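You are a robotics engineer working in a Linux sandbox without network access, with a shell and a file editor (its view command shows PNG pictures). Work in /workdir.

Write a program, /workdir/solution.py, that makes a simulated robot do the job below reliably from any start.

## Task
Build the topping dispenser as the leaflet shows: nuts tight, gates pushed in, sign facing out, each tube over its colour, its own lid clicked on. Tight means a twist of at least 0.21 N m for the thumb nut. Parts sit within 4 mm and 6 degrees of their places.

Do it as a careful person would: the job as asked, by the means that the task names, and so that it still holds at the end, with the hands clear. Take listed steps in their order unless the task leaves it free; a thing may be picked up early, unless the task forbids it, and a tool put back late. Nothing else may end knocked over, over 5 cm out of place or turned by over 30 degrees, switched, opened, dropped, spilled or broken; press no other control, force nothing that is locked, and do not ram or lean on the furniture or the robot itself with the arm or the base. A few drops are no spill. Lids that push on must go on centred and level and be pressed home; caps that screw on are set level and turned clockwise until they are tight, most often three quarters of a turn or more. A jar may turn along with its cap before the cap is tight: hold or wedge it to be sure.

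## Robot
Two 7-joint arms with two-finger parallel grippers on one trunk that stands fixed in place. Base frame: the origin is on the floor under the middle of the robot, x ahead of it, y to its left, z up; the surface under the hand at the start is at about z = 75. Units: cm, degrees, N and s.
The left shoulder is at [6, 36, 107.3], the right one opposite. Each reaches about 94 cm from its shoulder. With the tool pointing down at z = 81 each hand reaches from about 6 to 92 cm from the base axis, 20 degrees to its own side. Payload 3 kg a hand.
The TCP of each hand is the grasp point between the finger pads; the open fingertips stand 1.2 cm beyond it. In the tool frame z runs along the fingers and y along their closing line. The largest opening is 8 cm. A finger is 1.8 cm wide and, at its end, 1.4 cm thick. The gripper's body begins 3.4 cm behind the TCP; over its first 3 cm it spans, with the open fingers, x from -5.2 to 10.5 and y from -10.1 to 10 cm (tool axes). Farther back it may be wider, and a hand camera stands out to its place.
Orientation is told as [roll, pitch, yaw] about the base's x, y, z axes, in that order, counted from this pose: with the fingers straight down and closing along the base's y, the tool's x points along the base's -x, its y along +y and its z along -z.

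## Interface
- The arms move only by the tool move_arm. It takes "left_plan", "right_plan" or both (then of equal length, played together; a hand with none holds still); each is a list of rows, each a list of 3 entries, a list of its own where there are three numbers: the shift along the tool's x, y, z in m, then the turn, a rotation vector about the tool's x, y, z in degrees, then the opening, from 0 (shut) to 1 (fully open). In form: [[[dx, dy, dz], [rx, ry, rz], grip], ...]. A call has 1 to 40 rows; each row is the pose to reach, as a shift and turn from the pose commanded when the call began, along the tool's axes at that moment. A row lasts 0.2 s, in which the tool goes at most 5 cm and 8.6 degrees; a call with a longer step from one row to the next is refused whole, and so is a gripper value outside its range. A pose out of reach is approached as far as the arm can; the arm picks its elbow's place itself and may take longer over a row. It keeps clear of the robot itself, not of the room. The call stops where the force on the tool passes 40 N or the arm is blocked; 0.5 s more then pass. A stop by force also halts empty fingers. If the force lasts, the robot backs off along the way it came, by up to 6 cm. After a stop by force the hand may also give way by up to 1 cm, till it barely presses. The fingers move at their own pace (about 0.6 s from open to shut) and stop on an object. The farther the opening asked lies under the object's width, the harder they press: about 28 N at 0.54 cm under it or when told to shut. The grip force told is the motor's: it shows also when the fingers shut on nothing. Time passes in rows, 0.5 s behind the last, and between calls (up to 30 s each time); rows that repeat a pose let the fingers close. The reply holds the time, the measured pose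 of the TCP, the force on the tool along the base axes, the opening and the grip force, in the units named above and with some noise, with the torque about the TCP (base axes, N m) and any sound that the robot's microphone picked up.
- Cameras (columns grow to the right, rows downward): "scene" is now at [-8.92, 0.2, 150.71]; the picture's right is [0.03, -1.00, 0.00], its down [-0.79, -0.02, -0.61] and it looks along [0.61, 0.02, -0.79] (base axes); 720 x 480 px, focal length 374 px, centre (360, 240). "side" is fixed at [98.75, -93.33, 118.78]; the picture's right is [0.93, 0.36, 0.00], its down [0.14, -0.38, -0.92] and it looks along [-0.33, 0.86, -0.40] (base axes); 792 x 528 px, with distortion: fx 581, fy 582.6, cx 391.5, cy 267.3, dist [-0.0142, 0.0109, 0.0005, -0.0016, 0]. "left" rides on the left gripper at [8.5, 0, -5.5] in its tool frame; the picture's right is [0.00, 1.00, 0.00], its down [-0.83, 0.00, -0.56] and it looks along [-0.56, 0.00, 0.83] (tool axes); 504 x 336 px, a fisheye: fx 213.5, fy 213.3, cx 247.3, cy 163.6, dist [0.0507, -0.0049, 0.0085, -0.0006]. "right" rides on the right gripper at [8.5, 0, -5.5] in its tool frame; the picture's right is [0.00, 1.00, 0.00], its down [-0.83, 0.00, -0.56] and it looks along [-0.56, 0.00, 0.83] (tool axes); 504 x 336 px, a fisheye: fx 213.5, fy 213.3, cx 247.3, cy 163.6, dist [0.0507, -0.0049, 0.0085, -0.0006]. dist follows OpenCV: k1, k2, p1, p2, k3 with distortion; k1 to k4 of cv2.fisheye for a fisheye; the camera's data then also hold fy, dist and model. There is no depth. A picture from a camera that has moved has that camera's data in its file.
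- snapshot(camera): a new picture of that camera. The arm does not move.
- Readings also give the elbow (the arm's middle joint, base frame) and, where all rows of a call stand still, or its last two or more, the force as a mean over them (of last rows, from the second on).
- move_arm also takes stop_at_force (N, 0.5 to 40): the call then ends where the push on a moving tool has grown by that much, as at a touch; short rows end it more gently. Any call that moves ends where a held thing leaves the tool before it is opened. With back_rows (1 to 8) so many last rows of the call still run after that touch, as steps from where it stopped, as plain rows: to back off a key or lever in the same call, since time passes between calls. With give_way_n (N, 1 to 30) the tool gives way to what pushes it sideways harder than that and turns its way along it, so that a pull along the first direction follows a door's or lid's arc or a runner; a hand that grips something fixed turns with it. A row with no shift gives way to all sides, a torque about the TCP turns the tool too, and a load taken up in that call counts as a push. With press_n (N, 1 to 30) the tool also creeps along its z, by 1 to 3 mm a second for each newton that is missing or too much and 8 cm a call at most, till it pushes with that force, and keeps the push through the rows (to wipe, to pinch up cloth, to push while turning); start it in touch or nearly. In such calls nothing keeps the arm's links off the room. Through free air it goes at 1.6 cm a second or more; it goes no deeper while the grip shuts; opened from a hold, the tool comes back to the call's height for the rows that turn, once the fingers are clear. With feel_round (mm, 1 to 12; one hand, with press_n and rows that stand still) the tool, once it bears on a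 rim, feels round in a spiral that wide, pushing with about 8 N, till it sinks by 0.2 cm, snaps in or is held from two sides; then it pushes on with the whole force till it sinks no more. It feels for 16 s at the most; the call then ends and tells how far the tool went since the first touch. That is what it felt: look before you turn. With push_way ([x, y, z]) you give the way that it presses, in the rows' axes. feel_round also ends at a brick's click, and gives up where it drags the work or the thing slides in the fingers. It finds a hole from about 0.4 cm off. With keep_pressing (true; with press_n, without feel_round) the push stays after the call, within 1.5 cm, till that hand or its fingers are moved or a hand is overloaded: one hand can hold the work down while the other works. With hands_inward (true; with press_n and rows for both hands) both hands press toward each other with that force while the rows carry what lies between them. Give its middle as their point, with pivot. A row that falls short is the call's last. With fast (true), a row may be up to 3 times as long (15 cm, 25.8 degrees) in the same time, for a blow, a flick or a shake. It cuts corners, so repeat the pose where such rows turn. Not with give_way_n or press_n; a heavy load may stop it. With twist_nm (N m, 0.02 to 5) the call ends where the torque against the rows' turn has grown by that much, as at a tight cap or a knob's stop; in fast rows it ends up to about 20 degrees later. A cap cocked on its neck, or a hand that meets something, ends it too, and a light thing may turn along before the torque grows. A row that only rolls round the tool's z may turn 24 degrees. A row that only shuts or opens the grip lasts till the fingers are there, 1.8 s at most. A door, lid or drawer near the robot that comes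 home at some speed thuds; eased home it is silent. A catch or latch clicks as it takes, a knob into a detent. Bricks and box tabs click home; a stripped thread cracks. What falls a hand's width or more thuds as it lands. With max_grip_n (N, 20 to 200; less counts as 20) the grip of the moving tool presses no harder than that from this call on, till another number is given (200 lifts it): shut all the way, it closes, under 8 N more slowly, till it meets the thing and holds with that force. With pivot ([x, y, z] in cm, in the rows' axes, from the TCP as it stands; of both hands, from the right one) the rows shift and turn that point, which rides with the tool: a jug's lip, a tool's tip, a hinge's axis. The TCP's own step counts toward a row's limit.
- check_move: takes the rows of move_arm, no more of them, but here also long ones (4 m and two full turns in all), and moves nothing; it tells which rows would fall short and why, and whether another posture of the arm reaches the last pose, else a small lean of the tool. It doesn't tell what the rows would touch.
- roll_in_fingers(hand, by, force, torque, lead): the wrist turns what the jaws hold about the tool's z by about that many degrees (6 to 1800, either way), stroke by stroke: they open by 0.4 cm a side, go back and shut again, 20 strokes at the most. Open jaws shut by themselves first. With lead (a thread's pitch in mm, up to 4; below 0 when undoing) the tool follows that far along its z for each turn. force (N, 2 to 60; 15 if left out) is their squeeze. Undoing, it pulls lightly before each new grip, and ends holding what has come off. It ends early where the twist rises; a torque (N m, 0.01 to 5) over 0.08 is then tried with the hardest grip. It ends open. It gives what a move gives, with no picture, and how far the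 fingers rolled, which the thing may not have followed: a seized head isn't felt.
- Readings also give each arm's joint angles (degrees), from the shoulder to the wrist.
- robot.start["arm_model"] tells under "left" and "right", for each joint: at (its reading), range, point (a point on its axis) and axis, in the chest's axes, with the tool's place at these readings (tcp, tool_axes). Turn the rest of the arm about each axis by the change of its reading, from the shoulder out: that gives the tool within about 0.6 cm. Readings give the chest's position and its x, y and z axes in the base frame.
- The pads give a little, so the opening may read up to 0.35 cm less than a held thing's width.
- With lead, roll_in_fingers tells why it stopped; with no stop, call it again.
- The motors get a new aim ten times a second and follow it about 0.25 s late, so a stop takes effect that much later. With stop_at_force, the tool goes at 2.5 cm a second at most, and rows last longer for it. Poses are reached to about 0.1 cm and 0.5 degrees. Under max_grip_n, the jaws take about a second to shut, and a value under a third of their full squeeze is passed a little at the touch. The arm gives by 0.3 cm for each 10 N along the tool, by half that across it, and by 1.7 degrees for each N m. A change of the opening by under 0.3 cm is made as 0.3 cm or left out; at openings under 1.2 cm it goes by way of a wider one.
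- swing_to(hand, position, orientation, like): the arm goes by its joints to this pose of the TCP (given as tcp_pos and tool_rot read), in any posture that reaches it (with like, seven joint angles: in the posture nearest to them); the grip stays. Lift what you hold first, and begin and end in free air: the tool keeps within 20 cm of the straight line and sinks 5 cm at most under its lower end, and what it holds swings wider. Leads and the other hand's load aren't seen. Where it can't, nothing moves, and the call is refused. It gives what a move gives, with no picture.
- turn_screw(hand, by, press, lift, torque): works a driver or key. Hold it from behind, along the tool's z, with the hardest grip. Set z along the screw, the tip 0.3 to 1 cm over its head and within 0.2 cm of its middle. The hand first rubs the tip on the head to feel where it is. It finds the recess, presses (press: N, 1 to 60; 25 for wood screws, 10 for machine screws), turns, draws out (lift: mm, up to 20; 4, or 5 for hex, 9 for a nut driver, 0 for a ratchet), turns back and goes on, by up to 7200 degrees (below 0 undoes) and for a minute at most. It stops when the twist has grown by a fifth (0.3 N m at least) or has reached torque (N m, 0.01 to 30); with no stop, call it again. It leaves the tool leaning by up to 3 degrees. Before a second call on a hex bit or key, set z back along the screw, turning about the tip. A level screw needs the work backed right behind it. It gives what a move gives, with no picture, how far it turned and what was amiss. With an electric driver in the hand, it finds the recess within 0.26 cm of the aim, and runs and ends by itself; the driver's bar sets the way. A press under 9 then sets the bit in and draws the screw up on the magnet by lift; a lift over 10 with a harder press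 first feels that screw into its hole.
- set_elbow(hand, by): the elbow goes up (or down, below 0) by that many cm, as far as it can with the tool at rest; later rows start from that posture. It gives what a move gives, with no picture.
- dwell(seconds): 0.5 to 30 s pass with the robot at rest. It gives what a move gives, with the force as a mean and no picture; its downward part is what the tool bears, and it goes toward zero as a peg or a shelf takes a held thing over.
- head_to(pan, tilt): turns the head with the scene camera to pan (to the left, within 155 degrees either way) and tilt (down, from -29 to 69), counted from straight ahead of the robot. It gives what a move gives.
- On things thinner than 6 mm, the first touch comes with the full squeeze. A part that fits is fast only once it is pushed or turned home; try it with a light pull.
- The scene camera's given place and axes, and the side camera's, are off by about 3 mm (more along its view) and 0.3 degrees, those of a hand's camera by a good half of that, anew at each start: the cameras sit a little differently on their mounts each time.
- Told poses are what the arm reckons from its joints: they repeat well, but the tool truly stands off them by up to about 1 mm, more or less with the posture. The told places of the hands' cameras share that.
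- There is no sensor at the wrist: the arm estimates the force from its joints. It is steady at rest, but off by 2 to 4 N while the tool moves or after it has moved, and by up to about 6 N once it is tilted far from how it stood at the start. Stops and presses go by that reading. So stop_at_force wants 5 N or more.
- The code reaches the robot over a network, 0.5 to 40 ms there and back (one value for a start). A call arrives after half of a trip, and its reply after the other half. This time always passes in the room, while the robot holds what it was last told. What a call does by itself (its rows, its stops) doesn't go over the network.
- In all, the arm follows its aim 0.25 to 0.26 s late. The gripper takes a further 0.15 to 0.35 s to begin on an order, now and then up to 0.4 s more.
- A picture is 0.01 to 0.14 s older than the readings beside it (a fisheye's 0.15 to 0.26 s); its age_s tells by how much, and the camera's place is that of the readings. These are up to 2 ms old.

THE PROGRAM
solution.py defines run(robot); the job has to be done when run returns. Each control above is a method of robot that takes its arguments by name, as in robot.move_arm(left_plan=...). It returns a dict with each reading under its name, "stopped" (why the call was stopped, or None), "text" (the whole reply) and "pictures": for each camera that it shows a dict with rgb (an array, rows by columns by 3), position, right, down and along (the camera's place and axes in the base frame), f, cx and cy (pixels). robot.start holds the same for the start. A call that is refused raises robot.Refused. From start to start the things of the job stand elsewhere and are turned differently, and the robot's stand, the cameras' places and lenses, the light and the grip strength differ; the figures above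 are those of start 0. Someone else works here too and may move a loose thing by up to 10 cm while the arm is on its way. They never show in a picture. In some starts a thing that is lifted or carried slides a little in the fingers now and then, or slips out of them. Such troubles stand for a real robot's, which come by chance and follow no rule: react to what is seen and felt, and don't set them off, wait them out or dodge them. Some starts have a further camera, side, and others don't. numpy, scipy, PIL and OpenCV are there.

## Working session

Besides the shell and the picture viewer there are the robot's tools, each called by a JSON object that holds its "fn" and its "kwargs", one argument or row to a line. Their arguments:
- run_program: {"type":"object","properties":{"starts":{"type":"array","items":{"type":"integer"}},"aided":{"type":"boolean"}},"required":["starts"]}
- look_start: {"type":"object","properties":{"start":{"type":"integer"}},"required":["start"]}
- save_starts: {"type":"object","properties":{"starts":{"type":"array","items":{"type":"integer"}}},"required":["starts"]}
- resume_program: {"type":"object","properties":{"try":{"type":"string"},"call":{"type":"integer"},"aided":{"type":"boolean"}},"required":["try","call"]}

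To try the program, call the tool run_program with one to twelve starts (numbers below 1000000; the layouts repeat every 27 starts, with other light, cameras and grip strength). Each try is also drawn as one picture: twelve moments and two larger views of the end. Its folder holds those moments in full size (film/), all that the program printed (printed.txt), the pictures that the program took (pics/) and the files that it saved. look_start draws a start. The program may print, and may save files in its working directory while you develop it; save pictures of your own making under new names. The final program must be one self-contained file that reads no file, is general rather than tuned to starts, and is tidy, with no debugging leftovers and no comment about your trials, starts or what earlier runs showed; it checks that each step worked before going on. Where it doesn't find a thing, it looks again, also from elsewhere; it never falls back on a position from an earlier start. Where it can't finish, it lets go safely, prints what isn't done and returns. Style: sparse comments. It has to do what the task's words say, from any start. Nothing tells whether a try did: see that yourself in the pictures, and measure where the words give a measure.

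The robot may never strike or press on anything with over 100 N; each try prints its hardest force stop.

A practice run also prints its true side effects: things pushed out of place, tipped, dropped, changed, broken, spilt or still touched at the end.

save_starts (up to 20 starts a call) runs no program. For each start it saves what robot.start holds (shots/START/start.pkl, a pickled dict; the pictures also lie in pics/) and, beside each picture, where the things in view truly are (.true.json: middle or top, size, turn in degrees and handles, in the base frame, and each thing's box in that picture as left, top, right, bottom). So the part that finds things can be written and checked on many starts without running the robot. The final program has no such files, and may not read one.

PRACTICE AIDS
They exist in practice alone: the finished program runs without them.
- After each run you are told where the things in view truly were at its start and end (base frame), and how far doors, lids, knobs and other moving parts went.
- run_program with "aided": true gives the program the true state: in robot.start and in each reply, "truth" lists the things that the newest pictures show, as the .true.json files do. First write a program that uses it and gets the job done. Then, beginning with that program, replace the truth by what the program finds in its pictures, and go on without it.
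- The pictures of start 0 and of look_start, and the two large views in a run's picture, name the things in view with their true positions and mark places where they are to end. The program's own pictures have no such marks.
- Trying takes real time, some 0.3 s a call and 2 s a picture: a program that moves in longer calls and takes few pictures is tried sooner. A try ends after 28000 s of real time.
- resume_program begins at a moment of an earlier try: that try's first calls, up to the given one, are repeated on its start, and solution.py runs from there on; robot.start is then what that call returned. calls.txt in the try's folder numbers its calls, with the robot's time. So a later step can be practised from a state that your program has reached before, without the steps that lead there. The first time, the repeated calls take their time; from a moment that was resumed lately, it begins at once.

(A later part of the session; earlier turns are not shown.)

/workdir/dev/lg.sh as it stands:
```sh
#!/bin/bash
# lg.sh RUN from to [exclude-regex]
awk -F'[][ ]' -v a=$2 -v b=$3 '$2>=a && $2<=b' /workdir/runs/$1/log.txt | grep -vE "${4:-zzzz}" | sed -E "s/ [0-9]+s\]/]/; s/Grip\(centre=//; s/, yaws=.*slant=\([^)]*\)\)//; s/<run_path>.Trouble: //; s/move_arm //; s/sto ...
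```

```bash
cd /workdir && cat src/90_run.py
```

```text
# ---------------------------------------------------------------- the leaflet's steps

ATTEMPTS = 10
SIGN_TRIES = sorted(np.linspace(-0.52, 0.52, 9), key=abs)
OUTLINES = {TRAY: HALF_BUILT, BRIDGE: HALF_BUILT, TUBE: BUILT}


class Builder(Worker):
    def __init__(self, robot):
        super().__init__(robot)
        self.fitted = {}

    def survey(self):
        tour = self.tour()
        for hand, views in tour.items():
            align_with_fingertips(views)
            hand.mount = inverse(views[0].tool) @ views[0].pose
            hand.grey = np.median([view.grey for view in views], axis=0)
            for view in views:
                view.grey = hand.grey
        views = sum(tour.values(), [])
        bench = Bench(views)
        bench.things += bench.search(LARGE + SMALL, views, bench.things)
        self.bench = self.rig.bench = bench
        for kind in (Counter(LARGE + SMALL) - Counter(thing.kind for thing in bench.things)).elements():
            missing = Thing(kind, bench.table.pose)
            self.find_again(missing)
            bench.things.append(missing)
        holder = bench.the(HOLDER)
        bench.things.append(Thing(SIGN, holder.pose @ IN_HOLDER, parent=holder))
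        for hand, own in tour.items():
            own += self.look_round(hand, bench.the(STAND).centre + (0, 10 * hand.side, 0))
        views = sum(tour.values(), [])
        for thing in bench.every(*LARGE, *SMALL):
            self.refit(thing, views)
        calibrate(list(tour.values()), bench.things)
        for hand, own in tour.items():
            log("mount", difference(np.eye(4), inverse(hand.mount) @ inverse(own[0].tool) @ own[0].pose), len(own))  #DEV
            hand.mount = inverse(own[0].tool) @ own[0].pose
        tubes = sorted(bench.every(TUBE), key=lambda tube: pinkness(tube, views, bench.things))
        for tube, flavour in zip(tubes, ("green", "brown", "pink")):
            tube.flavour = flavour
        self.planner = Planner(self.rig)

    def draw_post(self, draw):
        """Slides the stand by a post, lifting that end a little so that it doesn't dig in. Tells whether it did."""
        rig, stand = self.rig, self.bench.the(STAND)
        for _ in range(3):
            draw = replace(draw, start=stand.pose)
            if np.linalg.norm(post_of(draw.poses[-1], draw.side) - post_of(stand.pose, draw.side)) < 0.7:
                return True
            hand, path = self.planner.post_grip(draw)
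            if not hand or self.planner.in_the_way(draw.poses, 0.5):
                break
            rig.make_ready(hand)
            rig.travel(hand, raised(path[0], 9), FULLY_OPEN)
            if self.confirm(stand, hand):
                rig.set_jaws(hand, 4)
                if rig.move(hand, path[0], 0.5, stop_at_force=8) and apart(hand.pose, path[0])[0] > 0.5:
                    raise Trouble("the fingers met something beside the post")
                rig.set_jaws(hand, 0)
                log("  draw", draw.course.__name__, hand.name, P(stand.pose), P(draw.poses[-1]), hand.gap)  #DEV
                if abs(hand.gap - POST_WIDTH) < 0.5:
                    rig.play({hand: [raised(tool, POST_LIFT) for tool in path[:1] * 2 + path] + path[-1:] * 2})
                    self.bench.relocate(stand, draw.poses[-1])
                rig.set_jaws(hand, 4)
                rig.move(hand, raised(hand.pose, 6), 1)
                self.measure_stand(hand)
                return post_travel(stand.pose, draw.poses[-1]) < 8
        return False

    def keep_within_reach(self, outline, reserved):
        for thing in self.bench.loose:
            if self.planner.shut_in(thing, outline):
                self.clear_away(thing, reserved)

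    def place_stand(self):
        """Brings the stand to where both hands will reach its front, clearing its way first."""
        stand, planner = self.bench.the(STAND), self.planner
        for _ in range(5):
            if planner.in_reach(stand.pose, 0.5) and planner.suits_holder(stand.pose, 0.7):
                break
            draws, blocking = planner.stand_move()
            planner.dispenser.pose = draws[-1].goal
            log(" stand", P(stand.pose), [(d.course.__name__, d.side, P(d.poses[-1])) for d in draws], [thing.kind.name for thing in blocking])  #DEV
            reserved = [Thing(STAND, pose) for pose in passed_by(draws)[::-3]]
            for thing in sorted(blocking, key=lambda each: each.kind not in LARGE):
                if thing in planner.in_the_way(passed_by(draws)):
                    self.clear_away(thing, reserved)
            self.keep_within_reach(HALF_BUILT, reserved)
            for draw in draws:
                if not self.draw_post(draw):
                    break
        else:
            raise Trouble("the stand doesn't come within reach")
        planner.dispenser.pose = stand.pose

    def read_sign(self, sign, holder):
        """Measures where the sign stands and which way it faces."""
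        views = self.look_round(self.nearer_hand(sign.centre), sign.centre)
        if not self.refit(holder, views):
            self.find_again(holder)
        blockers = self.bench.blockers(sign)
        labels = [colourfulness(holder.pose @ turn(z=yaw) @ IN_HOLDER, views, blockers) for yaw in (0, 180)]
        log("  labels", labels)  #DEV
        if labels[1] > labels[0]:
            self.bench.relocate(holder, holder.pose @ turn(z=180))
            if self.planner.holder_home is not None:
                self.planner.holder_home = self.planner.holder_home @ turn(z=180)
        self.refit(sign, views)

    def clamp_sign(self, sign, stand):
        """Takes the sign between both hands, as one hand round it would not fit under the bridge."""
        rig, wide = self.rig, self.planner.sign_team(stand.pose, 1)
        for hand in rig.hands:
            rig.park(hand)
        for hand in rig.hands:
            rig.travel(hand, raised(sign.pose @ wide[hand], 4), FULLY_OPEN)
        if not self.refit(sign, [rig.look(hand) for hand in rig.hands], FIXED, FAINT):
            raise Trouble("the sign isn't where it was")
        if rig.carry(wide, between(raised(sign.pose, 4), sign.pose, 0.4, 5), stop_at_force=8):
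            raise Trouble("the fingers met something beside the sign")
        slack = self.squeeze(wide, sign)
        for wider in (0.5, 0.2, 0, -0.1, -0.2):
            team = self.planner.sign_team(stand.pose, wider)
            rig.carry(team, [sign.pose] * 3)
            log("  squeeze", wider, self.squeeze(team, sign) - slack, [hand.gap for hand in team])  #DEV
            if wider <= 0 and self.squeeze(team, sign) - slack > 6:
                return team
        rig.carry(wide, [sign.pose] * 2)
        raise Trouble("the sign isn't between the fingers")

    def squeeze(self, team, sign):
        return np.mean([np.sign(offset[0, 3]) * hand.reading("contact_force") @ sign.pose[:3, 0]
                        for hand, offset in team.items()])

    def lead_sign(self, team, sign, seat, ends, **options):
        """Moves the sign till its two ends stand off their places as given. Tells how far it stops above that."""
        _, askew, aslant = np.degrees((ends[1] - ends[-1]) / SIGN_LENGTH)
        goal = sign.pose = seat.pose() @ shift(*(ends[1] + ends[-1]) / 2) @ turn(y=-aslant, z=askew)
        changes = {hand: difference(hand.pose, goal @ offset) for hand, offset in team.items()}
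        self.rig.play({hand: [nudged(hand.pose, change * k / 8) for k in range(1, 9)] for hand, change in changes.items()},
                      **options)
        return max(hand.pose[2, 3] - (goal @ offset)[2, 3] for hand, offset in team.items())

    def walk_in(self, team, sign, seat, first):
        """Lets the sign into its slot end by end, trying each at several places across the mouth."""
        ends = {side: np.array([-0.3 * first, 0, seat.depth + 0.4]) for side in (first, -first)}
        lead = partial(self.lead_sign, team, sign, seat, ends)
        for end in ends.values():
            for across in SIGN_TRIES:
                end[1] = across
                lead()
                end[2] = seat.depth - 0.6
                short = lead(stop_at_force=7)
                log("  sign", first, across, short, self.squeeze(team, sign), [hand.reading("contact_force") for hand in team])  #DEV
                if short < 0.3:
                    break
                end[2] = seat.depth + 0.4
                lead()
            else:
                return False
            ends[1][0] = ends[-1][0] = 0.07 * first
        ends[1][::2] = ends[-1][::2] = 0, 0.12
        return lead(stop_at_force=9) < 0.5

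    def lower_sign(self, team, sign, seat):
        """Carries the sign to a slot and lets it in. Tells whether it is seen there."""
        rig = self.rig
        path = rig.route(team, raised(sign.pose, 2), seat.pose(3), sign)
        if path is None:
            return False
        rig.carry(team, between(sign.pose, raised(sign.pose, 2), 0.4, 5) + path)
        sign.parent = None
        for first in (1, -1, 1):
            held = sign.pose = seat.pose(seat.depth + 0.7)
            rig.carry(team, [held] * 4)
            views = [rig.look(hand) for hand in team]
            self.refit(seat.parent, views, least=SURE)
            self.refit(sign, views, CLAMPED, SEEN, own_axes=True)
            if (self.walk_in({hand: inverse(sign.pose) @ held @ team[hand] for hand in team}, sign, seat, first)
                    and self.sticking_out(sign, seat, [rig.look(hand) for hand in team]) < 0.7):
                sign.parent = seat.parent
                return True
        return False

    def fit_sign(self):
        rig, planner = self.rig, self.planner
        sign, holder, stand = map(self.bench.the, (SIGN, HOLDER, STAND))
        self.measure_stand(*rig.hands)
        self.read_sign(sign, holder)
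        if not (planner.sign_in_reach(sign.pose, 0.4) and planner.sign_way(sign.pose)):
            self.relay(holder, lambda: planner.holder_move(1.5, 0.9, 0.4))
            self.read_sign(sign, holder)
        team = self.clamp_sign(sign, stand)
        for seat in (Seat(stand, IN_CLIPS, 1.2), Seat(holder, IN_HOLDER, 1.0)):
            if self.lower_sign(team, sign, seat):
                break
        wide = planner.sign_team(stand.pose, 1)
        for _ in range(2):
            rig.carry(wide, [sign.pose] * 2)
        rig.carry(wide, between(sign.pose, sign.pose @ shift(0, -0.5, 5), 0.7, 5))
        sign.pose = seat.pose()
        if sign.parent is not stand or not any(self.in_place(sign, hand) for hand in team):
            raise Trouble("the sign isn't in its clips")

    def return_holder(self):
        if self.planner.holder_home is not None:
            grasp = self.fetch(self.bench.the(HOLDER), partial(self.planner.site, pose=self.planner.holder_home))
            self.put_down(grasp.hand, grasp.goal)

    def fit(self, kind, place, parent, offset, depth, finish=None, **options):
        parent = self.bench.the(STAND) if parent is STAND else self.fitted[parent]
        seat, thing = Seat(parent, shift(*offset), depth, **options), self.fitted.get((kind, place))
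        if thing and not self.in_place(thing, self.nearer_hand(thing.centre), seat.stiff):
            del self.fitted[kind, place]
            thing.parent = None
            self.find_again(thing)
        if (kind, place) not in self.fitted:
            if kind in OUTLINES:
                self.keep_within_reach(OUTLINES[kind], [])
            spare = [each for each in self.bench.every(kind) if not each.parent and each.flavour in (None, FLAVOURS[place + 1])]
            strays = list(filter(self.bench.the(STAND).bears, self.bench.loose))
            for stray in strays:
                if stray not in spare:
                    self.clear_away(stray, [])
            self.rig.heard = ""
            self.fitted[kind, place] = self.install([each for each in spare if each in strays] or spare, seat)
        if finish:
            finish(self.fitted[kind, place])

    def steps(self):
        def step(kind, *arguments, **options):
            return kind.name, partial(self.fit, kind, *arguments, **options)

        yield "finding the parts", self.survey
        yield "stand", self.place_stand
        yield step(TRAY, 0, STAND, (0, ROW_Y, BASE_TOP), 0.4)
        for k in COLUMNS:
            yield step(CUP, k, (TRAY, 0), (k * PITCH, 0, TRAY_FLOOR), 0.5)
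        yield step(BRIDGE, 0, STAND, (0, ROW_Y, POST_TOP), 2.3)
        for k in SIDES:
            yield step(NUT, k, (BRIDGE, 0), (k * POST_X, 0, 1.2), 1.12, self.tighten, stiff=1.1)
        for k in COLUMNS:
            yield step(VALVE, k, (BRIDGE, 0), (k * PITCH, 0, -1), 2.2)
        for k in COLUMNS:
            yield step(GATE, k, (VALVE, k), (0, -0.65, 2.76), 5.03, axis=(0, 1, 0), gripping=True)
        for k in COLUMNS:
            yield step(TUBE, k, (VALVE, k), (0, 0, 4.04), 1.46)
        for k, lid in zip(COLUMNS, LIDS):
            yield step(lid, 0, (TUBE, k), (0, 0, 8.4), 0.8, self.click, stiff=0.15)
        yield "sign", self.fit_sign
        yield "putting the sign's holder back", self.return_holder

    def persist(self, step):
        self.blanks.clear()
        for hand in self.rig.hands:
            hand.failures.clear()
        for attempt in range(ATTEMPTS):
            try:
                if attempt and self.planner:
                    self.recover()
                return step()
            except Exception:
                log("TROUBLE", sys.exc_info()[1] if sys.exc_info()[0] is Trouble else traceback.format_exc())  #DEV
                if attempt == ATTEMPTS - 1:
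                    raise

    def withdraw(self):
        for hand, action in itertools.product(self.rig.hands, (self.set_aside, self.lower_load, self.rig.park)):
            with contextlib.suppress(Trouble):
                action(hand)

    def build(self):
        steps = list(self.steps())
        for number, (name, step) in enumerate(steps):
            if skip(self, name): continue  #DEV
            try:
                self.persist(step)
            except Exception as trouble:
                print(f"Stopped, because {trouble}. Not done: {', '.join(name for name, _ in steps[number:])}.")
                break
        if self.bench:
            self.withdraw()


def run(robot):
    Builder(robot).build()
```

```bash
cd /workdir && cat src/50_arm.py
```

```text
# ---------------------------------------------------------------- arms

FINGERS_DOWN = np.diag([-1.0, 1.0, -1.0, 1.0])
UPPER_ARM, FOREARM, FOREARM_KINK = 32.66, 39.28, np.radians(12.1)
WRIST_OFFSET, FLANGE_TO_TCP = 8.8, 21.0
FOREARM_BALLS = np.array([(0, 0, 5.7), (0, 4, 5.7), (0, 8, 6), (5, 9, 4.8), (10, 8, 4.6), (15, 6.5, 5), (19, 3.5, 6.2),
                          (23, 0, 6.5), (29, 0, 6.5)])  # back from the wrist, toward the side link, radius
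ARM_BALLS = 18
JOINT_MARGINS = (8, 8, 8, 2, 8, 8, 6)
RISES = np.array([0, 3, 6, 10, 15, 21, 28])
DETOURS = (0, 0.4, 1, 0.15)
BULGES = (0, -0.2, 0.2, -0.4, 0.4)
FULLY_OPEN, FINGERTIP = 8.0, 1.2
GENTLE, FIRM = 20, 200
PICTURE_AGE = 0.4


def pointing_down(position, yaw=0.0, pitch=0.0, roll=0.0):
    return shift(*position) @ turn(z=yaw) @ turn(y=pitch) @ turn(x=roll) @ FINGERS_DOWN


def lean_of(tool):
    return 180 - tilt_of(tool)


def balls(points, radius):
    return np.column_stack([points, np.full(len(points), radius)])


@lru_cache(maxsize=None)
def hand_balls(gap):
    """The hand and the last link as balls (x, y, z, radius) in the tool frame."""
    body = [Box(span(2.2), span(10), (-5, -3.5)), Box(span(2.9), span(10), (-10.5, -5.5)),
            Box((-5.1, -3), span(1.5), (-7.7, -4.1)), Box((7.5, 10.4), span(1.4), (-8, -4.7)),
            Box((3, 8), span(1), (-10, -7.5))]
    parts = [balls(solid.skin(1.0), 0.3) for solid in body]
    for side in SIDES:
        for thickness, z in ((1.4, (-0.9, 1.2)), (1.9, (-1.9, -1.3)), (2.5, (-3.4, -2.2))):
            parts.append(balls(Box(span(0.9), (side * gap / 2, side * (gap / 2 + thickness)), z).skin(0.5), 0))
    parts += [balls([(0, 0, z) for z in (-13, -17, -21, -25)], 5), balls([(-5, 5 * side, -12.6) for side in SIDES], 2.5)]
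    return np.vstack(parts)


def coarse(own):
    """Fewer and larger balls for an arm."""
    return np.vstack([own[:-ARM_BALLS:7] + (0, 0, 0, 0.5), own[-ARM_BALLS:]])


def clearance(first, second):
    return (cdist(first[:, :3], second[:, :3]) - first[:, 3:] - second[:, 3]).min()


def over_table(own):
    return (own[:, 2] - own[:, 3]).min() - TABLE_Z


def bulged(path, bulge):
    return [shift(*bulge * np.sin(np.pi * k / len(path))) @ pose for k, pose in enumerate(path, 1)]


class Hand:
    """One arm: its readings, what it holds and where it can go."""

    def __init__(self, rig, name):
        self.rig, self.name = rig, name
        self.side = 1 if name == "left" else -1
        self.shoulder = np.array(rig.reply["chest position"]) + (6, 36 * self.side, 0)
        self.opening = FULLY_OPEN
        picture, told = rig.reply["pictures"][name], np.eye(4)
        told[:3] = np.column_stack([picture[key] for key in ("right", "down", "along", "position")])
        self.mount = inverse(self.pose) @ told
        self.grey = self.load = self.hold = self.grip = None
        self.failures, self.alone = [], {self: np.eye(4)}
        self.model = {key: np.array(value, float) for key, value in rig.robot.start["arm_model"][name].items()}

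    def reading(self, key):
        return np.array(self.rig.reply[f"{self.name}_{key}"], float)

    @property
    def pose(self):
        roll, pitch, yaw = self.reading("tool_rot")
        return pointing_down(self.reading("tcp_pos"), yaw, pitch, roll)

    @property
    def gap(self):
        return float(self.reading("finger_gap"))

    @property
    def rest(self):
        outward = self.side * self.rig.bench.table.pose[1, 3] + TABLE_HALF[1] - 16
        return pointing_down((46, self.side * np.clip(outward, 37, 50), 112))

    def posture(self, pose):
        """The joint angles with the elbow up, the slack to their limits, and the elbow, wrist and forearm axis."""
        along = pose[:3, 2]
        flange = pose[:3, 3] - FLANGE_TO_TCP * along
        crank = unit((flange - self.shoulder) * (1, 1, 0))
        for _ in range(3):
            offset = flange - WRIST_OFFSET * crank - self.shoulder
            reach, out = np.linalg.norm(offset), unit(offset * (1, 1, 0))
            corner = np.arccos(np.clip((FOREARM ** 2 + reach ** 2 - UPPER_ARM ** 2) / (2 * FOREARM * reach), -1, 1))
            dip = corner - np.arcsin(offset[2] / reach)
            bend = np.arctan2(-along[2], along @ out) - dip - FOREARM_KINK
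            slope = dip + FOREARM_KINK + min(bend - 0.2, 0)
            forearm = np.cos(slope) * out - np.sin(slope) * UP
            crank = unit(forearm - along * (forearm @ along))
        wrist = self.shoulder + offset
        elbow = wrist + FOREARM * (np.sin(dip) * UP - np.cos(dip) * out)
        left = np.array([-out[1], out[0], 0])
        lift = np.degrees(np.arctan2((elbow - self.shoulder) @ out, elbow[2] - self.shoulder[2])) - 14.6
        twist = np.degrees(np.arctan2(along @ left, -along @ (np.sin(slope) * out + np.cos(slope) * UP)))
        roll = np.degrees(np.arctan2(-crank @ pose[:3, 1], -crank @ pose[:3, 0]))
        joints = [-self.side * np.degrees(np.arctan2(out[1], out[0])), lift, 0, 90 + np.degrees(slope) - lift,
                  -self.side * twist, np.degrees(np.arccos(forearm @ along)), wrapped(self.side * roll + 45) - 45]
        slack = min(71.7 - reach, reach - 23.5, (np.degrees(bend) - 10) / 3, (80 - abs(twist)) / 5,
                    (140 - joints[5]) / 3, (154 - abs(joints[6] + 45)) / 4)
        return joints, slack, (elbow, wrist, forearm)

    def slack(self, pose):
        return self.posture(pose)[1]

    def chain(self, joints):
        """The tool's pose, and a point and the axis of each joint."""
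        frame, points, axes = shift(*self.rig.reply["chest position"]), [], []
        for point, axis, angle in zip(self.model["point"], self.model["axis"], joints - self.model["at"]):
            points.append(apply(frame, point))
            axes.append(frame[:3, :3] @ axis)
            frame = frame @ shift(*point) @ turn(*axis * angle) @ shift(*-point)
        tool = shift(*self.model["tcp"])
        tool[:3, :3] = self.model["tool_axes"].T
        return frame @ tool, np.array(points), np.array(axes)

    def follow(self, path):
        """The arm's places along a path as the robot's least joint motion leads it, or None near a limit.

        At a joint's limit the robot would throw its elbow aside.
        """
        joints, arms = self.reading("joint angles"), []
        if max(apart(self.pose, path[0])) > 10:
            joints = np.array(self.posture(path[0])[0])
        low, high = self.model["range"].T
        margins = np.minimum(JOINT_MARGINS, np.minimum(joints - low, high - joints) - 1.5).clip(-0.5)
        for pose in path:
            for _ in range(2 if arms else 6):
                tool, points, axes = self.chain(joints)
                jacobian = np.vstack([np.radians(np.cross(axes, tool[:3, 3] - points)).T, axes.T])
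                joints = joints + jacobian.T @ np.linalg.solve(jacobian @ jacobian.T + 1e-4 * np.eye(6),
                                                               difference(tool, pose))
            if (np.minimum(joints - low, high - joints) < margins).any():
                return None
            arms.append((points[3], points[4], axes[4] * np.sign(axes[4] @ (points[4] - points[3]))))
        return arms

    def balls(self, pose, gap, arm=None):
        elbow, wrist, forearm = arm or self.posture(pose)[2]
        aside = self.side * unit(np.cross(pose[:3, 2], forearm))
        link = np.column_stack([wrist + FOREARM_BALLS[:, :2] @ [-forearm, aside], FOREARM_BALLS[:, 2]])
        hand = hand_balls(round(gap, 1)).copy()
        hand[:, :3] = apply(pose, hand[:, :3])
        return np.vstack([hand, link, balls(elbow + np.outer((-5, 0, 5), unit(np.cross(wrist - elbow, forearm))), 7.3)])


class Passage:
    """A frame's way to a goal. The team tells where each tool is in that frame, and the hold where the load is."""

    def __init__(self, rig, team, start, goal, load, hold):
        self.rig, self.team, self.start, self.goal = rig, team, start, goal
        carried = [load, *rig.bench.riders(load)] if load else []
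        self.things = [rig.bench.wall, *rig.bench.others(*carried)]
        self.least_slack = min(0, self.slack(start) - 0.2, self.slack(goal) - 0.2)
        self.cargo, self.lowest = np.zeros((0, 3)), TABLE_Z + 14.5
        if load:
            skins = [apply(hold @ inverse(load.pose), thing.surface(300)) for thing in carried]
            self.cargo = np.vstack(skins)
            hang = max(pose[2, 3] - apply(pose, self.cargo)[:, 2].min() for pose in (start, goal))
            self.lowest = TABLE_Z + 2 + max(hang, np.ptp(apply(start, skins[0])[:, 2]) - 0.3 if len(team) == 1 else 0)

    def slack(self, pose):
        return min(hand.slack(pose @ offset) for hand, offset in self.team.items())

    def room(self, pose, arms=(None, None), level=True):
        tools = {hand: pose @ offset for hand, offset in self.team.items()}
        own = [hand.balls(tools[hand], max(hand.gap, hand.opening), arm) + (0, 0, 0, 0.01 * level)
               for hand, arm in zip(tools, arms)]
        own.append(balls(apply(pose, self.cargo), 0.01))
        return min(*self.rig.rooms(np.vstack(own), self.things), self.rig.arms_apart(tools))

    def passes(self, before, pose, arms, need, level):
        space, midway = self.room(pose, arms, level), nudged(before, difference(before, pose) / 2)
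        return space > need and (space == 3 or self.room(midway, arms, level) > need)

    def free(self, up, across, down):
        path = [self.start] + up + across + down
        if min(map(self.slack, path)) <= self.least_slack:
            return False
        arms = [hand.follow([pose @ offset for pose in path]) for hand, offset in self.team.items()]
        if not all(arms):
            return False
        states = list(zip(path, zip(*arms)))
        aloft = min(self.room(*states[k]) for k in (len(up), -len(down) - 1))
        needs = ([(min(0.2, self.room(*states[0], False) - 0.3), False)] * len(up)
                 + [(np.clip(aloft - 0.3, 0.2, 1.2), True)] * len(across)
                 + [(np.clip(self.room(*states[-1], False) - 0.3, 0, 0.2), False)] * len(down))
        return all(self.passes(before, *state, *need) for before, state, need in zip(path, states[1:], needs))

    def rise(self, pose, height):
        way = between(pose, raised(pose, max(height - pose[2, 3], 0)), 2.6 / len(self.team), 7)
        return list(itertools.takewhile(lambda each: self.slack(each) > self.least_slack + 0.1, [pose] + way))

    def ceiling(self, pose, height):
        """A pose raised toward a height as far as the arms reach."""
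        for step in (16, 8, 4, 2, 1, 0.5):
            higher = raised(pose, np.clip(height - pose[2, 3], 0, step))
            pose = higher if self.slack(higher) > 0.4 else pose
        return pose

    def level_way(self):
        """A way up, across and down that keeps clear of everything, or None."""
        home, pace = np.mean([hand.shoulder[:2] for hand in self.team], axis=0) * 0.6 + (56, 0), 1 / len(self.team)
        for detour, height, long_way in itertools.product(DETOURS, self.lowest + RISES, (0, 1)):
            up, down = self.rise(self.start, height), self.rise(self.goal, height)[::-1]
            across = between(up[-1], down[0], (2.8 if detour else 3.8) * pace, 7.5 * pace, long_way)
            if detour:
                bulge = np.append(home - across[len(across) // 2][:2, 3], 0) * detour
                track = bulged(across + across[-1:] * int(np.linalg.norm(bulge) * 2 - len(across)), bulge)
                across = through([up[-1], *[self.ceiling(pose, height) for pose in track[:-1]], down[0]], 4.2 * pace, 7.5 * pace)
            if self.free(up[1:], across, down[1:]):
                return up[1:] + across + down[1:]
        return None

    def floor(self, pose):
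        """The least height at which a pose has room, also for a load that has slid down a little."""
        need = min(self.room(pose) - 0.3, 2.2)
        lower = (raised(pose, height - pose[2, 3]) for height in np.arange(self.lowest, pose[2, 3], 1.5))
        height = next((low for low in lower if self.slack(low) > self.least_slack and self.room(low) > need), pose)[2, 3]
        return min(height + min((height - self.lowest) / 4, 1.5), pose[2, 3])

    def sagging(self, track):
        """The way up, across and down under a level track that rises as late and sinks as early as it can."""
        heights = np.array([self.start[2, 3], *map(self.floor, track), self.goal[2, 3]])
        heights = np.minimum(np.maximum.accumulate(heights), np.maximum.accumulate(heights[::-1])[::-1])
        corners = [raised(pose, height - pose[2, 3]) for pose, height in zip(track, heights[1:])]
        return (through([self.start, corners[0]], 2.6, 7), through(corners, 0.6, 1.1)[::-7][::-1],
                through([corners[-1], self.goal], 2.6, 7))

    def hazard(self, path):
        edges = sum(not on_table(self.rig.bench.table, pose[:3, 3], 8) for pose in path)
        return 3 * edges + sum(np.clip(pose[2, 3] - self.lowest, 0.3, 8) for pose in path)

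    def low_way(self):
        """A way on which the load would have little to fall and is off the table's edges, or None."""
        path = self.level_way()
        if path is None:
            return None
        top, aside = max(pose[2, 3] for pose in path), np.cross(UP, (self.goal - self.start)[:3, 3])
        level = [raised(pose, top - pose[2, 3]) for pose in [self.start] + path]
        track = through(level, 2, 4)
        ways = [self.sagging(level[:1] + bulged(track, share * aside)) for share in BULGES if track and top > self.lowest + 2]
        return next((sum(way, []) for way in sorted(ways, key=lambda way: self.hazard(sum(way, []))) if self.free(*way)), path)


class Rig:
    """The robot: its plain moves, its pictures and its ways round the things on the bench."""

    def __init__(self, robot):
        self.robot, self.reply = robot, dict(robot.start)
        self.hands = [Hand(self, "left"), Hand(self, "right")]
        self.bench, self.lost, self.heard = None, [], ""

    def other(self, hand):
        return self.hands[hand is self.hands[0]]

    def call(self, control, **arguments):
        try:
            reply = getattr(self.robot, control)(**arguments)
        except self.robot.Refused as refusal:
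            raise Trouble(f"{control} was refused: {refusal}") from None
        self.reply.update(reply)
        self.heard += "".join(line for line in reply["text"].splitlines() if line.startswith("heard"))
        for hand in self.hands:
            if hand.load:
                self.bench.relocate(hand.load, hand.pose @ hand.hold)
        return reply

    def plans(self, paths):
        length, plans = max(map(len, paths.values())), {}
        for hand, path in paths.items():
            back = inverse(hand.pose)
            steps = [back @ path[min(k, len(path) - 1)] for k in range(length)]
            plans[f"{hand.name}_plan"] = [[(step[:3, 3] / 100).tolist(), rotvec(step).tolist(),
                                           float(np.clip(hand.opening / FULLY_OPEN, 0, 1))] for step in steps]
        return plans

    def safe(self, hand, path, room):
        """Whether a path keeps the joints off their limits and the arm off the tall things."""
        arms = hand.follow(path)
        if not arms or not self.bench:
            return bool(arms)
        rooms = [self.rooms(hand.balls(pose, 0, arm)[-ARM_BALLS:], self.bench.tall).min() for pose, arm in zip(path, arms)]
        return min(rooms) > min(room, rooms[0] - 0.2)

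    def play(self, paths, **options):
        """Runs the hands along their paths. Tells whether a touch that was asked for has ended the move."""
        for hand, path in paths.items():
            if not self.safe(hand, [hand.pose] + path, 0.2):
                self.raise_elbow(hand, 0)
                if not self.safe(hand, [hand.pose] + path, -0.4):
                    hand.failures.append(path[-1])
                    raise Trouble("a move wouldn't be safe for the arm")
        for first in range(0, max(map(len, paths.values())), 40):
            part = {hand: path[first:first + 40] or [hand.pose] for hand, path in paths.items()}
            reply = self.call("move_arm", **self.plans(part), **options)
            stopped = reply["stopped"]
            for hand in paths:
                if hand.load and (hand.gap < 0.35 * hand.grip.width or "left the tool" in (stopped or "")):
                    self.bench.drop(hand.load)
                    self.lost.append(hand.load)
                    hand.load = None
                    raise Trouble(f"the {self.lost[-1].kind.name} has slipped")
            if "out of reach" in reply["text"]:
                raise Trouble("a pose was out of reach")
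            if stopped and not options:
                raise Trouble(f"a move was stopped: {stopped}")
            if stopped:
                return True
        return False

    def move(self, hand, goal, step=2.5, **options):
        return self.play({hand: between(hand.pose, goal, step, 7)}, **options)

    def settle_at(self, hand, goal, points=((0, 0, 0),), way=UP):
        """Moves to a pose, and again till some points in the tool frame are on their lines along the way."""
        for tolerance in (0.05, 0.05, 0.06, 0.07, 0.08, 0.1):
            self.move(hand, goal)
            error = np.linalg.norm(np.cross(apply(hand.pose, points) - apply(goal, points), way), axis=1).max()
            if error < tolerance:
                break
        if tolerance > 0.07: log("   settle", tolerance, error)  #DEV

    def set_jaws(self, hand, opening, squeeze=FIRM):
        hand.opening = min(opening, FULLY_OPEN)
        if all(self.play({hand: [hand.pose] * 3}, max_grip_n=squeeze) for _ in range(3)):
            raise Trouble("the fingers are blocked")

    def carry(self, team, path, **options):
        return self.play({hand: [pose @ offset for pose in path] for hand, offset in team.items()}, **options)

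    def look(self, hand):
        time.sleep(PICTURE_AGE)
        picture = self.call("snapshot", camera=hand.name)["pictures"][hand.name]
        view = View(picture, hand.pose, hand.mount, hand.gap, hand.grey)
        view.carried = [(hand.load.kind.shape, hand.load.pose)] if hand.load else []
        return view

    def rooms(self, own, things):
        """The distances of some balls, up to 3 cm, from each thing. Those of the fingers count threefold."""
        rooms = np.full(len(things), 3.0)
        for k, thing in enumerate(things):
            offsets = own[:, :3] - thing.centre
            near = own[np.einsum("ij,ij->i", offsets, offsets) < (thing.kind.shape.radius + own[:, 3] + 3) ** 2]
            if len(near):
                rooms[k] = ((thing.distance(near[:, :3]) - near[:, 3]) * np.where(near[:, 3], 1, 3)).min(initial=3)
        return rooms

    def free_above(self, own, things, room):
        """Whether some balls have room on their way straight up."""
        return all(self.rooms(own + (0, 0, height, 0), things).min() > room for height in spread(0, 12, 1.2))

    def arms_apart(self, poses):
        return clearance(*[coarse(hand.balls(poses.get(hand, hand.pose), hand.opening)) for hand in self.hands])

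    def route(self, team, start, goal, load=None, hold=np.eye(4)):
        return Passage(self, team, start, goal, load, hold).level_way()

    def stops(self, hand, start, goal, load=None, hold=np.eye(4)):
        """The poses at which a hand halts on its way to a goal, to bring its elbow up again, or None."""
        for stops in ([goal], [raised(goal, 11), goal], [raised(start, 11), raised(goal, 11), goal], [hand.rest, goal]):
            if all(hand.slack(stop) > 0 for stop in stops[:-1]) and all(
                    self.route(hand.alone, *leg, load, hold) for leg in zip([start] + stops, stops)):
                return stops
        return None

    def raise_elbow(self, hand, tolerance=0.7):
        upright = hand.posture(hand.pose)[2]
        if (upright[0][2] - hand.chain(hand.reading("joint angles"))[1][3, 2] > tolerance
                and self.rooms(hand.balls(hand.pose, 0)[-ARM_BALLS:], [self.bench.wall, *self.bench.things]).min() > 0.5):
            self.call("set_elbow", hand=hand.name, by=15)
            log("   elbow", hand.chain(hand.reading("joint angles"))[1][3] - upright[0], hand.reading("joint angles"))  #DEV

    def travel(self, hand, goal, opening=None):
        self.raise_elbow(hand)
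        for stop in self.stops(hand, hand.pose, goal, hand.load, hand.hold) or [goal]:
            passage = Passage(self, hand.alone, hand.pose, stop, hand.load, hand.hold)
            path = passage.low_way() if hand.load else passage.level_way()
            if hand.load and path: log("  carry", [int(p[2, 3] - passage.lowest + 0.5) for p in path], [int(p[2, 3] - passage.lowest + 0.5) for p in passage.level_way()] if _S["file"] is None else "")  #DEV
            if path is None:
                raise Trouble(f"the {hand.name} hand has no free way")
            self.play({hand: path + [stop]})
            self.raise_elbow(hand)
        if opening not in (None, hand.opening):
            self.set_jaws(hand, opening)

    def park(self, hand):
        """Brings an arm to rest, straightening it farther in first if its elbow would meet the wall."""
        inner = shift(8, -14 * hand.side, 0) @ hand.rest
        direct = self.route(hand.alone, hand.pose, hand.rest) or not self.stops(hand, hand.pose, inner)
        for pose in [hand.rest] if direct else [inner, hand.rest]:
            if max(apart(hand.pose, pose)) > 3:
                self.travel(hand, pose)
            if np.abs(hand.reading("joint angles") - hand.posture(pose)[0]).max() > (15 if direct else 5):
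                self.straighten(hand, pose[:3, 3])

    def straighten(self, hand, position):
        """Points the tool straight down in free air, with the elbow up."""
        self.call("swing_to", hand=hand.name, position=position.tolist(), orientation=[0, 0, 0],
                  like=[float(angle) for angle in hand.posture(pointing_down(position))[0]])

    def make_ready(self, hand):
        """Gets the other arm out of the way, and straightens this one if its elbow has wandered."""
        self.park(self.other(hand))
        if abs(hand.reading("joint angles")[2]) > 25:
            self.park(hand)
```

```bash
cd /workdir && W=200 dev/lg.sh 045_start149 866 880
```

```text
[867] {stop: 7} right [62.36, 13.29, 98.13] F [0.8, -0.8, 0.5] gap 5.58 stopped in row 9 (right hand): the force on the tool changed by as much as was asked; the commanded pose now lies on the rows li
[867] short 0.49
[868] {stop: 22} right [62.43, 13.44, 97.98] F [-1.2, -2.3, 19.0] gap 5.58 
[868] pushed 0.34
[871] seated [-0.04 -0.02 -0.09 2.4 -2.41 -0.01] 0.40
[876] {stop: 28} left [62.55, 13.18, 98.56] F [1.6, 0.2, 3.4] gap 0.05 heard: snap | stops so far: 1, the hardest at 80 N | stopped in row 28 (left hand): the force on the tool passed its limit at 80 
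[877] touched 0.12
[877] pressed 0.12 heard: snap
[877] STEP 21 sign
[879] {max_grip_n: 200} left [62.58, 5.47, 108.0] F [-1.2, 0.2, 2.0] gap 8.00 stops so far: 1, the hardest at 80 N
```

```bash
cd /workdir && grep -n "^\[87[4-7]\]" runs/045_start149/log.txt | cut -c1-900; grep -h "hardest" runs/0{37,39,42,45}_*/log.txt | grep "passed its limit" | cut -c1-330 | head -40
```

```text
[612 1937s]     move_arm {'stop_at_force': 25} right [62.3, -7.16, 88.13] F [0.3, -0.5, -1.0] T [0.13, 0.08, -0.32] gap 2.79 right joints allow a turn about the tool's z of: [330.0, -70.0] | stops so far: 1, the hardest at 41 N | stopped in row 1 (left hand): the force on the tool passed its limit at 41 N (the readings are from 
[650 2215s]     move_arm {} left [49.31, -19.52, 82.24] F [0.3, 2.3, -0.8] T [-0.1, 0.11, -0.06] gap 4.41 left joints allow a turn about the tool's z of: [310.0, -70.0] | stops so far: 2, the hardest at 47 N | stopped in row 2 (left hand): the force on the tool passed its limit at 47 N (the readings are from after the stop); the
[488 1639s]     move_arm {} left [60.06, -3.54, 90.97] F [-2.6, 1.6, 3.1] T [-0.08, -0.16, 0.04] gap 4.01 left joints allow a turn about the tool's z of: [180.0, -200.0] | stops so far: 1, the hardest at 40 N | stopped in row 1 (left hand): the force on the tool passed its limit at 40 N (the readings are from after the stop); th
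[1040 3410s]     move_arm {'max_grip_n': 200} right [60.55, -23.72, 76.99] F [-0.3, 0.0, 3.5] T [-0.01, 0.02, 0.09] gap 1.80 right joints allow a turn about the tool's z of: [220.0, -180.0] | stops so far: 1, the hardest at 42 N | stopped in row 1 (right hand): the force on the tool passed its limit at 42 N (the readings are fro
[476 1921s]     move_arm {'stop_at_force': 25} right [67.14, 1.47, 88.16] F [0.8, 0.0, -2.0] T [-0.03, -0.03, -0.04] gap 2.79 right joints allow a turn about the tool's z of: [100.0, -280.0] | stops so far: 1, the hardest at 40 N | stopped in row 4 (left hand): the force on the tool passed its limit at 40 N (the readings are fro
[50 319s]     move_arm {'stop_at_force': 6} right [69.23, -39.99, 77.66] F [3.0, -0.7, -0.7] T [-0.12, 0.44, 0.04] gap 5.67 right joints allow a turn about the tool's z of: [250.0, -140.0] | stops so far: 1, the hardest at 40 N | stopped in row 5 (right hand): the force on the tool passed its limit at 40 N (the readings are from
[1255 4163s]     move_arm {'press_n': 29, 'keep_pressing': True, 'push_way': [0.71, -0.0, 0.71]} right [47.93, 1.07, 90.4] F [0.5, 0.3, 0.1] T [-0.21, -0.11, 0.08] gap 1.48 right joints allow a turn about the tool's z of: [250.0, -80.0] | stops so far: 1, the hardest at 40 N | stopped in row 5 (right hand): the force on the tool
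[57 380s]     move_arm {} left [58.57, -4.23, 83.84] F [-4.5, 0.9, -1.8] T [-0.38, -0.1, 0.03] gap 1.78 left joints allow a turn about the tool's z of: [230.0, -150.0] | stops so far: 1, the hardest at 40 N | stopped in row 21 (left hand): the force on the tool passed its limit at 40 N (the readings are from after the stop); the
[192 935s]     move_arm {'max_grip_n': 200} left [49.63, 7.66, 77.56] F [-1.7, -0.6, 1.6] T [0.2, -0.16, 0.02] gap 5.66 left joints allow a turn about the tool's z of: [270.0, -130.0] | stops so far: 1, the hardest at 40 N | stopped in row 3 (left hand): the force on the tool passed its limit at 40 N (the readings are from after
[202 960s]     move_arm {'max_grip_n': 200} left [61.03, 6.43, 86.98] F [-1.2, -0.4, -1.3] T [0.06, -0.07, 0.05] gap 6.27 left joints allow a turn about the tool's z of: [270.0, -100.0] | stops so far: 2, the hardest at 40 N | stopped in row 1 (left hand): the force on the tool passed its limit at 40 N (the readings are from aft
[847 3603s]     move_arm {'max_grip_n': 200} right [48.01, -27.83, 76.96] F [0.6, -1.0, 0.7] T [0.22, -0.04, 0.14] gap 1.82 right joints allow a turn about the tool's z of: [250.0, -170.0] | stops so far: 3, the hardest at 40 N | stopped in row 3 (right hand): the force on the tool passed its limit at 40 N (the readings are from
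[606 2377s]     move_arm {'press_n': 29, 'keep_pressing': True, 'push_way': [0.5, 0.0, 0.86]} left [41.97, 22.01, 90.39] F [0.8, -1.3, -1.1] T [-0.16, 0.07, 0.04] gap 1.51 left joints allow a turn about the tool's z of: [180.0, -230.0] | stops so far: 1, the hardest at 41 N | stopped in row 3 (left hand): the force on the tool p
[922 3587s]     move_arm {'max_grip_n': 200} right [55.92, -20.9, 77.0] F [0.4, -2.6, 0.5] T [0.49, -0.03, 0.0] gap 3.01 right joints allow a turn about the tool's z of: [220.0, -180.0] | stops so far: 1, the hardest at 40 N | stopped in row 2 (right hand): the force on the tool passed its limit at 40 N (the readings are from af
[714 2713s]     move_arm {'press_n': 29, 'keep_pressing': True, 'push_way': [0.26, -0.0, 0.97]} right [54.27, -6.77, 88.79] F [-1.8, -0.1, 3.1] T [0.1, -0.19, 0.05] gap 1.54 right joints allow a turn about the tool's z of: [200.0, -200.0] | stops so far: 1, the hardest at 40 N | stopped in row 3 (right hand): the force on the to
[876 3296s]     move_arm {'stop_at_force': 28} left [62.55, 13.18, 98.56] F [1.6, 0.2, 3.4] T [0.29, 0.1, -0.01] gap 0.05 left joints allow a turn about the tool's z of: [170.0, -170.0] | heard: snap | stops so far: 1, the hardest at 80 N | stopped in row 28 (left hand): the force on the tool passed its limit at 80 N (the readin
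[662 2106s]     move_arm {'press_n': 29, 'keep_pressing': True, 'push_way': [-0.26, 0.0, 0.97]} left [38.83, 11.94, 88.84] F [-1.3, -1.6, 0.1] T [0.24, -0.04, -0.27] gap 1.50 left joints allow a turn about the tool's z of: [300.0, -30.0] | stops so far: 1, the hardest at 62 N | stopped in row 3 (left hand): the force on the tool
```

```bash
cd /workdir && grep "^\[87[2-7] " runs/045_start149/log.txt | cut -c1-900; echo; grep "^\[66[0-4] " runs/045_start152/log.txt | cut -c1-900; echo; grep -h "stop_at_force': 28\|stop_at_force': 37" runs/0{39,42,45}_*/log.txt | sed -E 's/.*(stop_at_force.: [0-9]+).*(F \[[^]]*\]).*of: \[[^]]*\](.*)/\1 \2 \3/' | cut -c1-190 | awk 'NR%6==0' | head -20
```

```text
[874 3268s]     move_arm {'max_grip_n': 200} left [62.33, 13.27, 101.4] F [0.1, 1.3, 0.7] T [0.19, 0.07, 0.14] gap 0.00 left joints allow a turn about the tool's z of: [170.0, -160.0]
[876 3296s]     move_arm {'stop_at_force': 28} left [62.55, 13.18, 98.56] F [1.6, 0.2, 3.4] T [0.29, 0.1, -0.01] gap 0.05 left joints allow a turn about the tool's z of: [170.0, -170.0] | heard: snap | stops so far: 1, the hardest at 80 N | stopped in row 28 (left hand): the force on the tool passed its limit at 80 N (the readings are from after the stop); the commanded pose is now the measured one
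[877 3301s]   touched 0.12
[877 3301s]   pressed 0.12 heard: snap
[877 3301s] STEP 21 sign

[662 2106s]     move_arm {'press_n': 29, 'keep_pressing': True, 'push_way': [-0.26, 0.0, 0.97]} left [38.83, 11.94, 88.84] F [-1.3, -1.6, 0.1] T [0.24, -0.04, -0.27] gap 1.50 left joints allow a turn about the tool's z of: [300.0, -30.0] | stops so far: 1, the hardest at 62 N | stopped in row 3 (left hand): the force on the tool passed its limit at 62 N (the readings are from after the stop); the commanded pose is now the measured one
[663 2119s]     move_arm {'press_n': 26, 'keep_pressing': True, 'push_way': [-0.26, -0.0, 0.97]} left [38.84, 11.93, 88.81] F [-4.9, -0.8, 24.1] T [0.41, 0.17, -0.3] gap 1.50 left joints allow a turn about the tool's z of: [290.0, -30.0] | stops so far: 1, the hardest at 62 N
[663 2119s]   braced [ 0.12  0.04  0.02  0.09 -0.2   0.09] [-4.9 -0.8 24.1]

stop_at_force': 28 F [-0.6, 0.9, 2.2]  | heard: snap | stopped in row 34 (right hand): the force on the tool changed by as much as was asked; the commanded pose now lies on the row's line, a
stop_at_force': 28 F [1.1, 0.9, -3.3]  | heard: snap | stopped in row 35 (left hand): the force on the tool changed by as much as was asked; the commanded pose now lies on the row's line, as
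stop_at_force': 28 F [1.1, -0.6, 1.8]  | heard: snap | stopped in row 33 (right hand): the force on the tool changed by as much as was asked; the commanded pose now lies on the row's line, a
stop_at_force': 28 F [1.5, -0.2, 3.8]  | heard: snap | stopped in row 34 (right hand): the force on the tool changed by as much as was asked; the commanded pose now lies on the row's line, a
stop_at_force': 28 F [0.4, -1.0, 4.0]  | heard: snap | stopped in row 34 (right hand): the force on the tool changed by as much as was asked; the commanded pose now lies on the row's line, a
stop_at_force': 28 F [0.7, 0.5, 2.0]  | stops so far: 1, the hardest at 40 N | stopped in row 33 (right hand): the force on the tool changed by as much as was asked; the commanded pose now l
stop_at_force': 28 F [0.3, -0.7, 0.1]  | heard: snap | stopped in row 33 (right hand): the force on the tool changed by as much as was asked; the commanded pose now lies on the row's line, a
stop_at_force': 28 F [2.5, 0.3, 1.7]  | heard: snap | stopped in row 31 (left hand): the force on the tool changed by as much as was asked; the commanded pose now lies on the row's line, as 
stop_at_force': 28 F [0.4, -1.2, 3.6]  | heard: snap | stopped in row 33 (left hand): the force on the tool changed by as much as was asked; the commanded pose now lies on the row's line, as
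stop_at_force': 28 F [0.0, -0.1, 0.3]  | heard: snap | stopped in row 30 (right hand): the force on the tool changed by as much as was asked; the commanded pose now lies on the row's line, a
stop_at_force': 28 F [0.8, 0.5, 1.8]  | heard: snap | stopped in row 33 (right hand): the force on the tool changed by as much as was asked; the commanded pose now lies on the row's line, as
stop_at_force': 28 F [0.4, -0.6, 3.1]  | heard: snap | stops so far: 1, the hardest at 62 N | stopped in row 29 (right hand): the force on the tool changed by as much as was asked; the comma
stop_at_force': 28 F [0.5, -0.6, 2.9]  | heard: snap | stopped in row 34 (right hand): the force on the tool changed by as much as was asked; the commanded pose now lies on the row's line, a
stop_at_force': 28 F [-0.9, -0.1, 1.6]  | stopped in row 30 (right hand): the force on the tool changed by as much as was asked; the commanded pose now lies on the row's line, as far along a
```

```bash
cd /workdir && grep -n "STEP\|TROUBLE" runs/045_start154/log.txt | cut -c1-150; W=220 dev/lg.sh 045_start154 290 410 "refit|rolled|elbow" | cut -c1-330 | head -80
```

```text
1:[0 0s] STEP 0 finding the parts
31:[36 162s] STEP 1 stand
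51:[68 297s] STEP 2 crumb tray
74:[93 344s] STEP 3 cup
96:[119 425s] STEP 4 cup
121:[143 510s] STEP 5 cup
144:[166 604s] STEP 6 bridge
168:[194 703s] STEP 7 thumb nut
256:[296 1567s] STEP 8 thumb nut
353:[408 2569s] TROUBLE the thumb nut doesn't get tight on the bridge
433:[504 3517s] TROUBLE the thumb nut doesn't get tight on the bridge
514:[601 4429s] TROUBLE the thumb nut doesn't get tight on the bridge
577:[687 5067s] STEP 9 valve body
600:[710 5114s] STEP 10 valve body
623:[732 5167s] STEP 11 valve body
648:[759 5223s] STEP 12 slide gate
679:[790 5309s] TROUBLE the slide gate has slipped
766:[892 5781s] STEP 13 slide gate
845:[969 6130s] STEP 14 slide gate
[295] {stop: 6} left [59.65, -3.69, 88.71] F [0.5, -0.4, 0.3] gap 0.00 stopped in row 18 (left hand): the force on the tool changed by as much as was asked; the commanded pose now lies on the rows line, as far along as t
[296] touched 0.14
[296] STEP 8 thumb nut
[296] take thumb nut (79.25 1.22 75.00|0.0 t0.0) left (0, 0, 1.95), width=2.95 lean 10 1.81
[300] {stop: 14} left [79.36, 1.22, 80.3] F [0.6, -0.4, -0.4] gap 8.00 
[303] {stop: 14} left [79.49, 1.19, 78.77] F [0.6, -0.7, -0.3] gap 4.61 
[304] {stop: 6} left [79.37, 1.18, 76.95] F [0.2, -1.0, -0.1] gap 4.61 
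[307] gripped 2.87 17.2 [ 0.9 -0.4 -1.1] [ 0.02 0.01 -0.03 -0.37 -0.25 -0.04]
[308] carry [0, 0, 0, 0, 0, 0, 1, 5, 8, 9, 12, 14, 14, 15, 17] 
[311] hold [-0.07 0. ] 0.73 gap 2.87
[313] hold [-0. -0.] 0.75 gap 2.87
[314] {max_grip_n: 200, stop: 12} left [64.57, 24.0, 89.41] F [0.8, 0.1, -0.4] gap 2.87 
[316] {stop: 7} left [64.58, 23.9, 88.22] F [1.5, -2.3, -1.3] gap 2.87 stopped in row 7 (left hand): the force on the tool changed by as much as was asked; the commanded pose now lies on the rows line, as far along as th
[316] short 0.71
[319] seated [-0.02 -0.07 0.67 -0.3 0.12 -0. ] 0.66
[354] swing_to {hand: left, position: [46.0, 50.0, 112.0], orientation: [0, 0, 0], like: [-19.3, -23.66, 0.0, 135.38, -0.0, 68.28, -19.3]} left [45.97, 50.03, 111.96] F [1.4, -0.3, -0.1] gap 4.55 
[401] swing_to {hand: left, position: [46.0, 50.0, 112.0], orientation: [0, 0, 0], like: [-19.3, -23.66, 0.0, 135.38, -0.0, 68.28, -19.3]} left [45.99, 50.02, 112.03] F [-0.2, -1.2, 0.4] gap 4.52 
[408] TROUBLE the thumb nut doesnt get tight on the bridge
```

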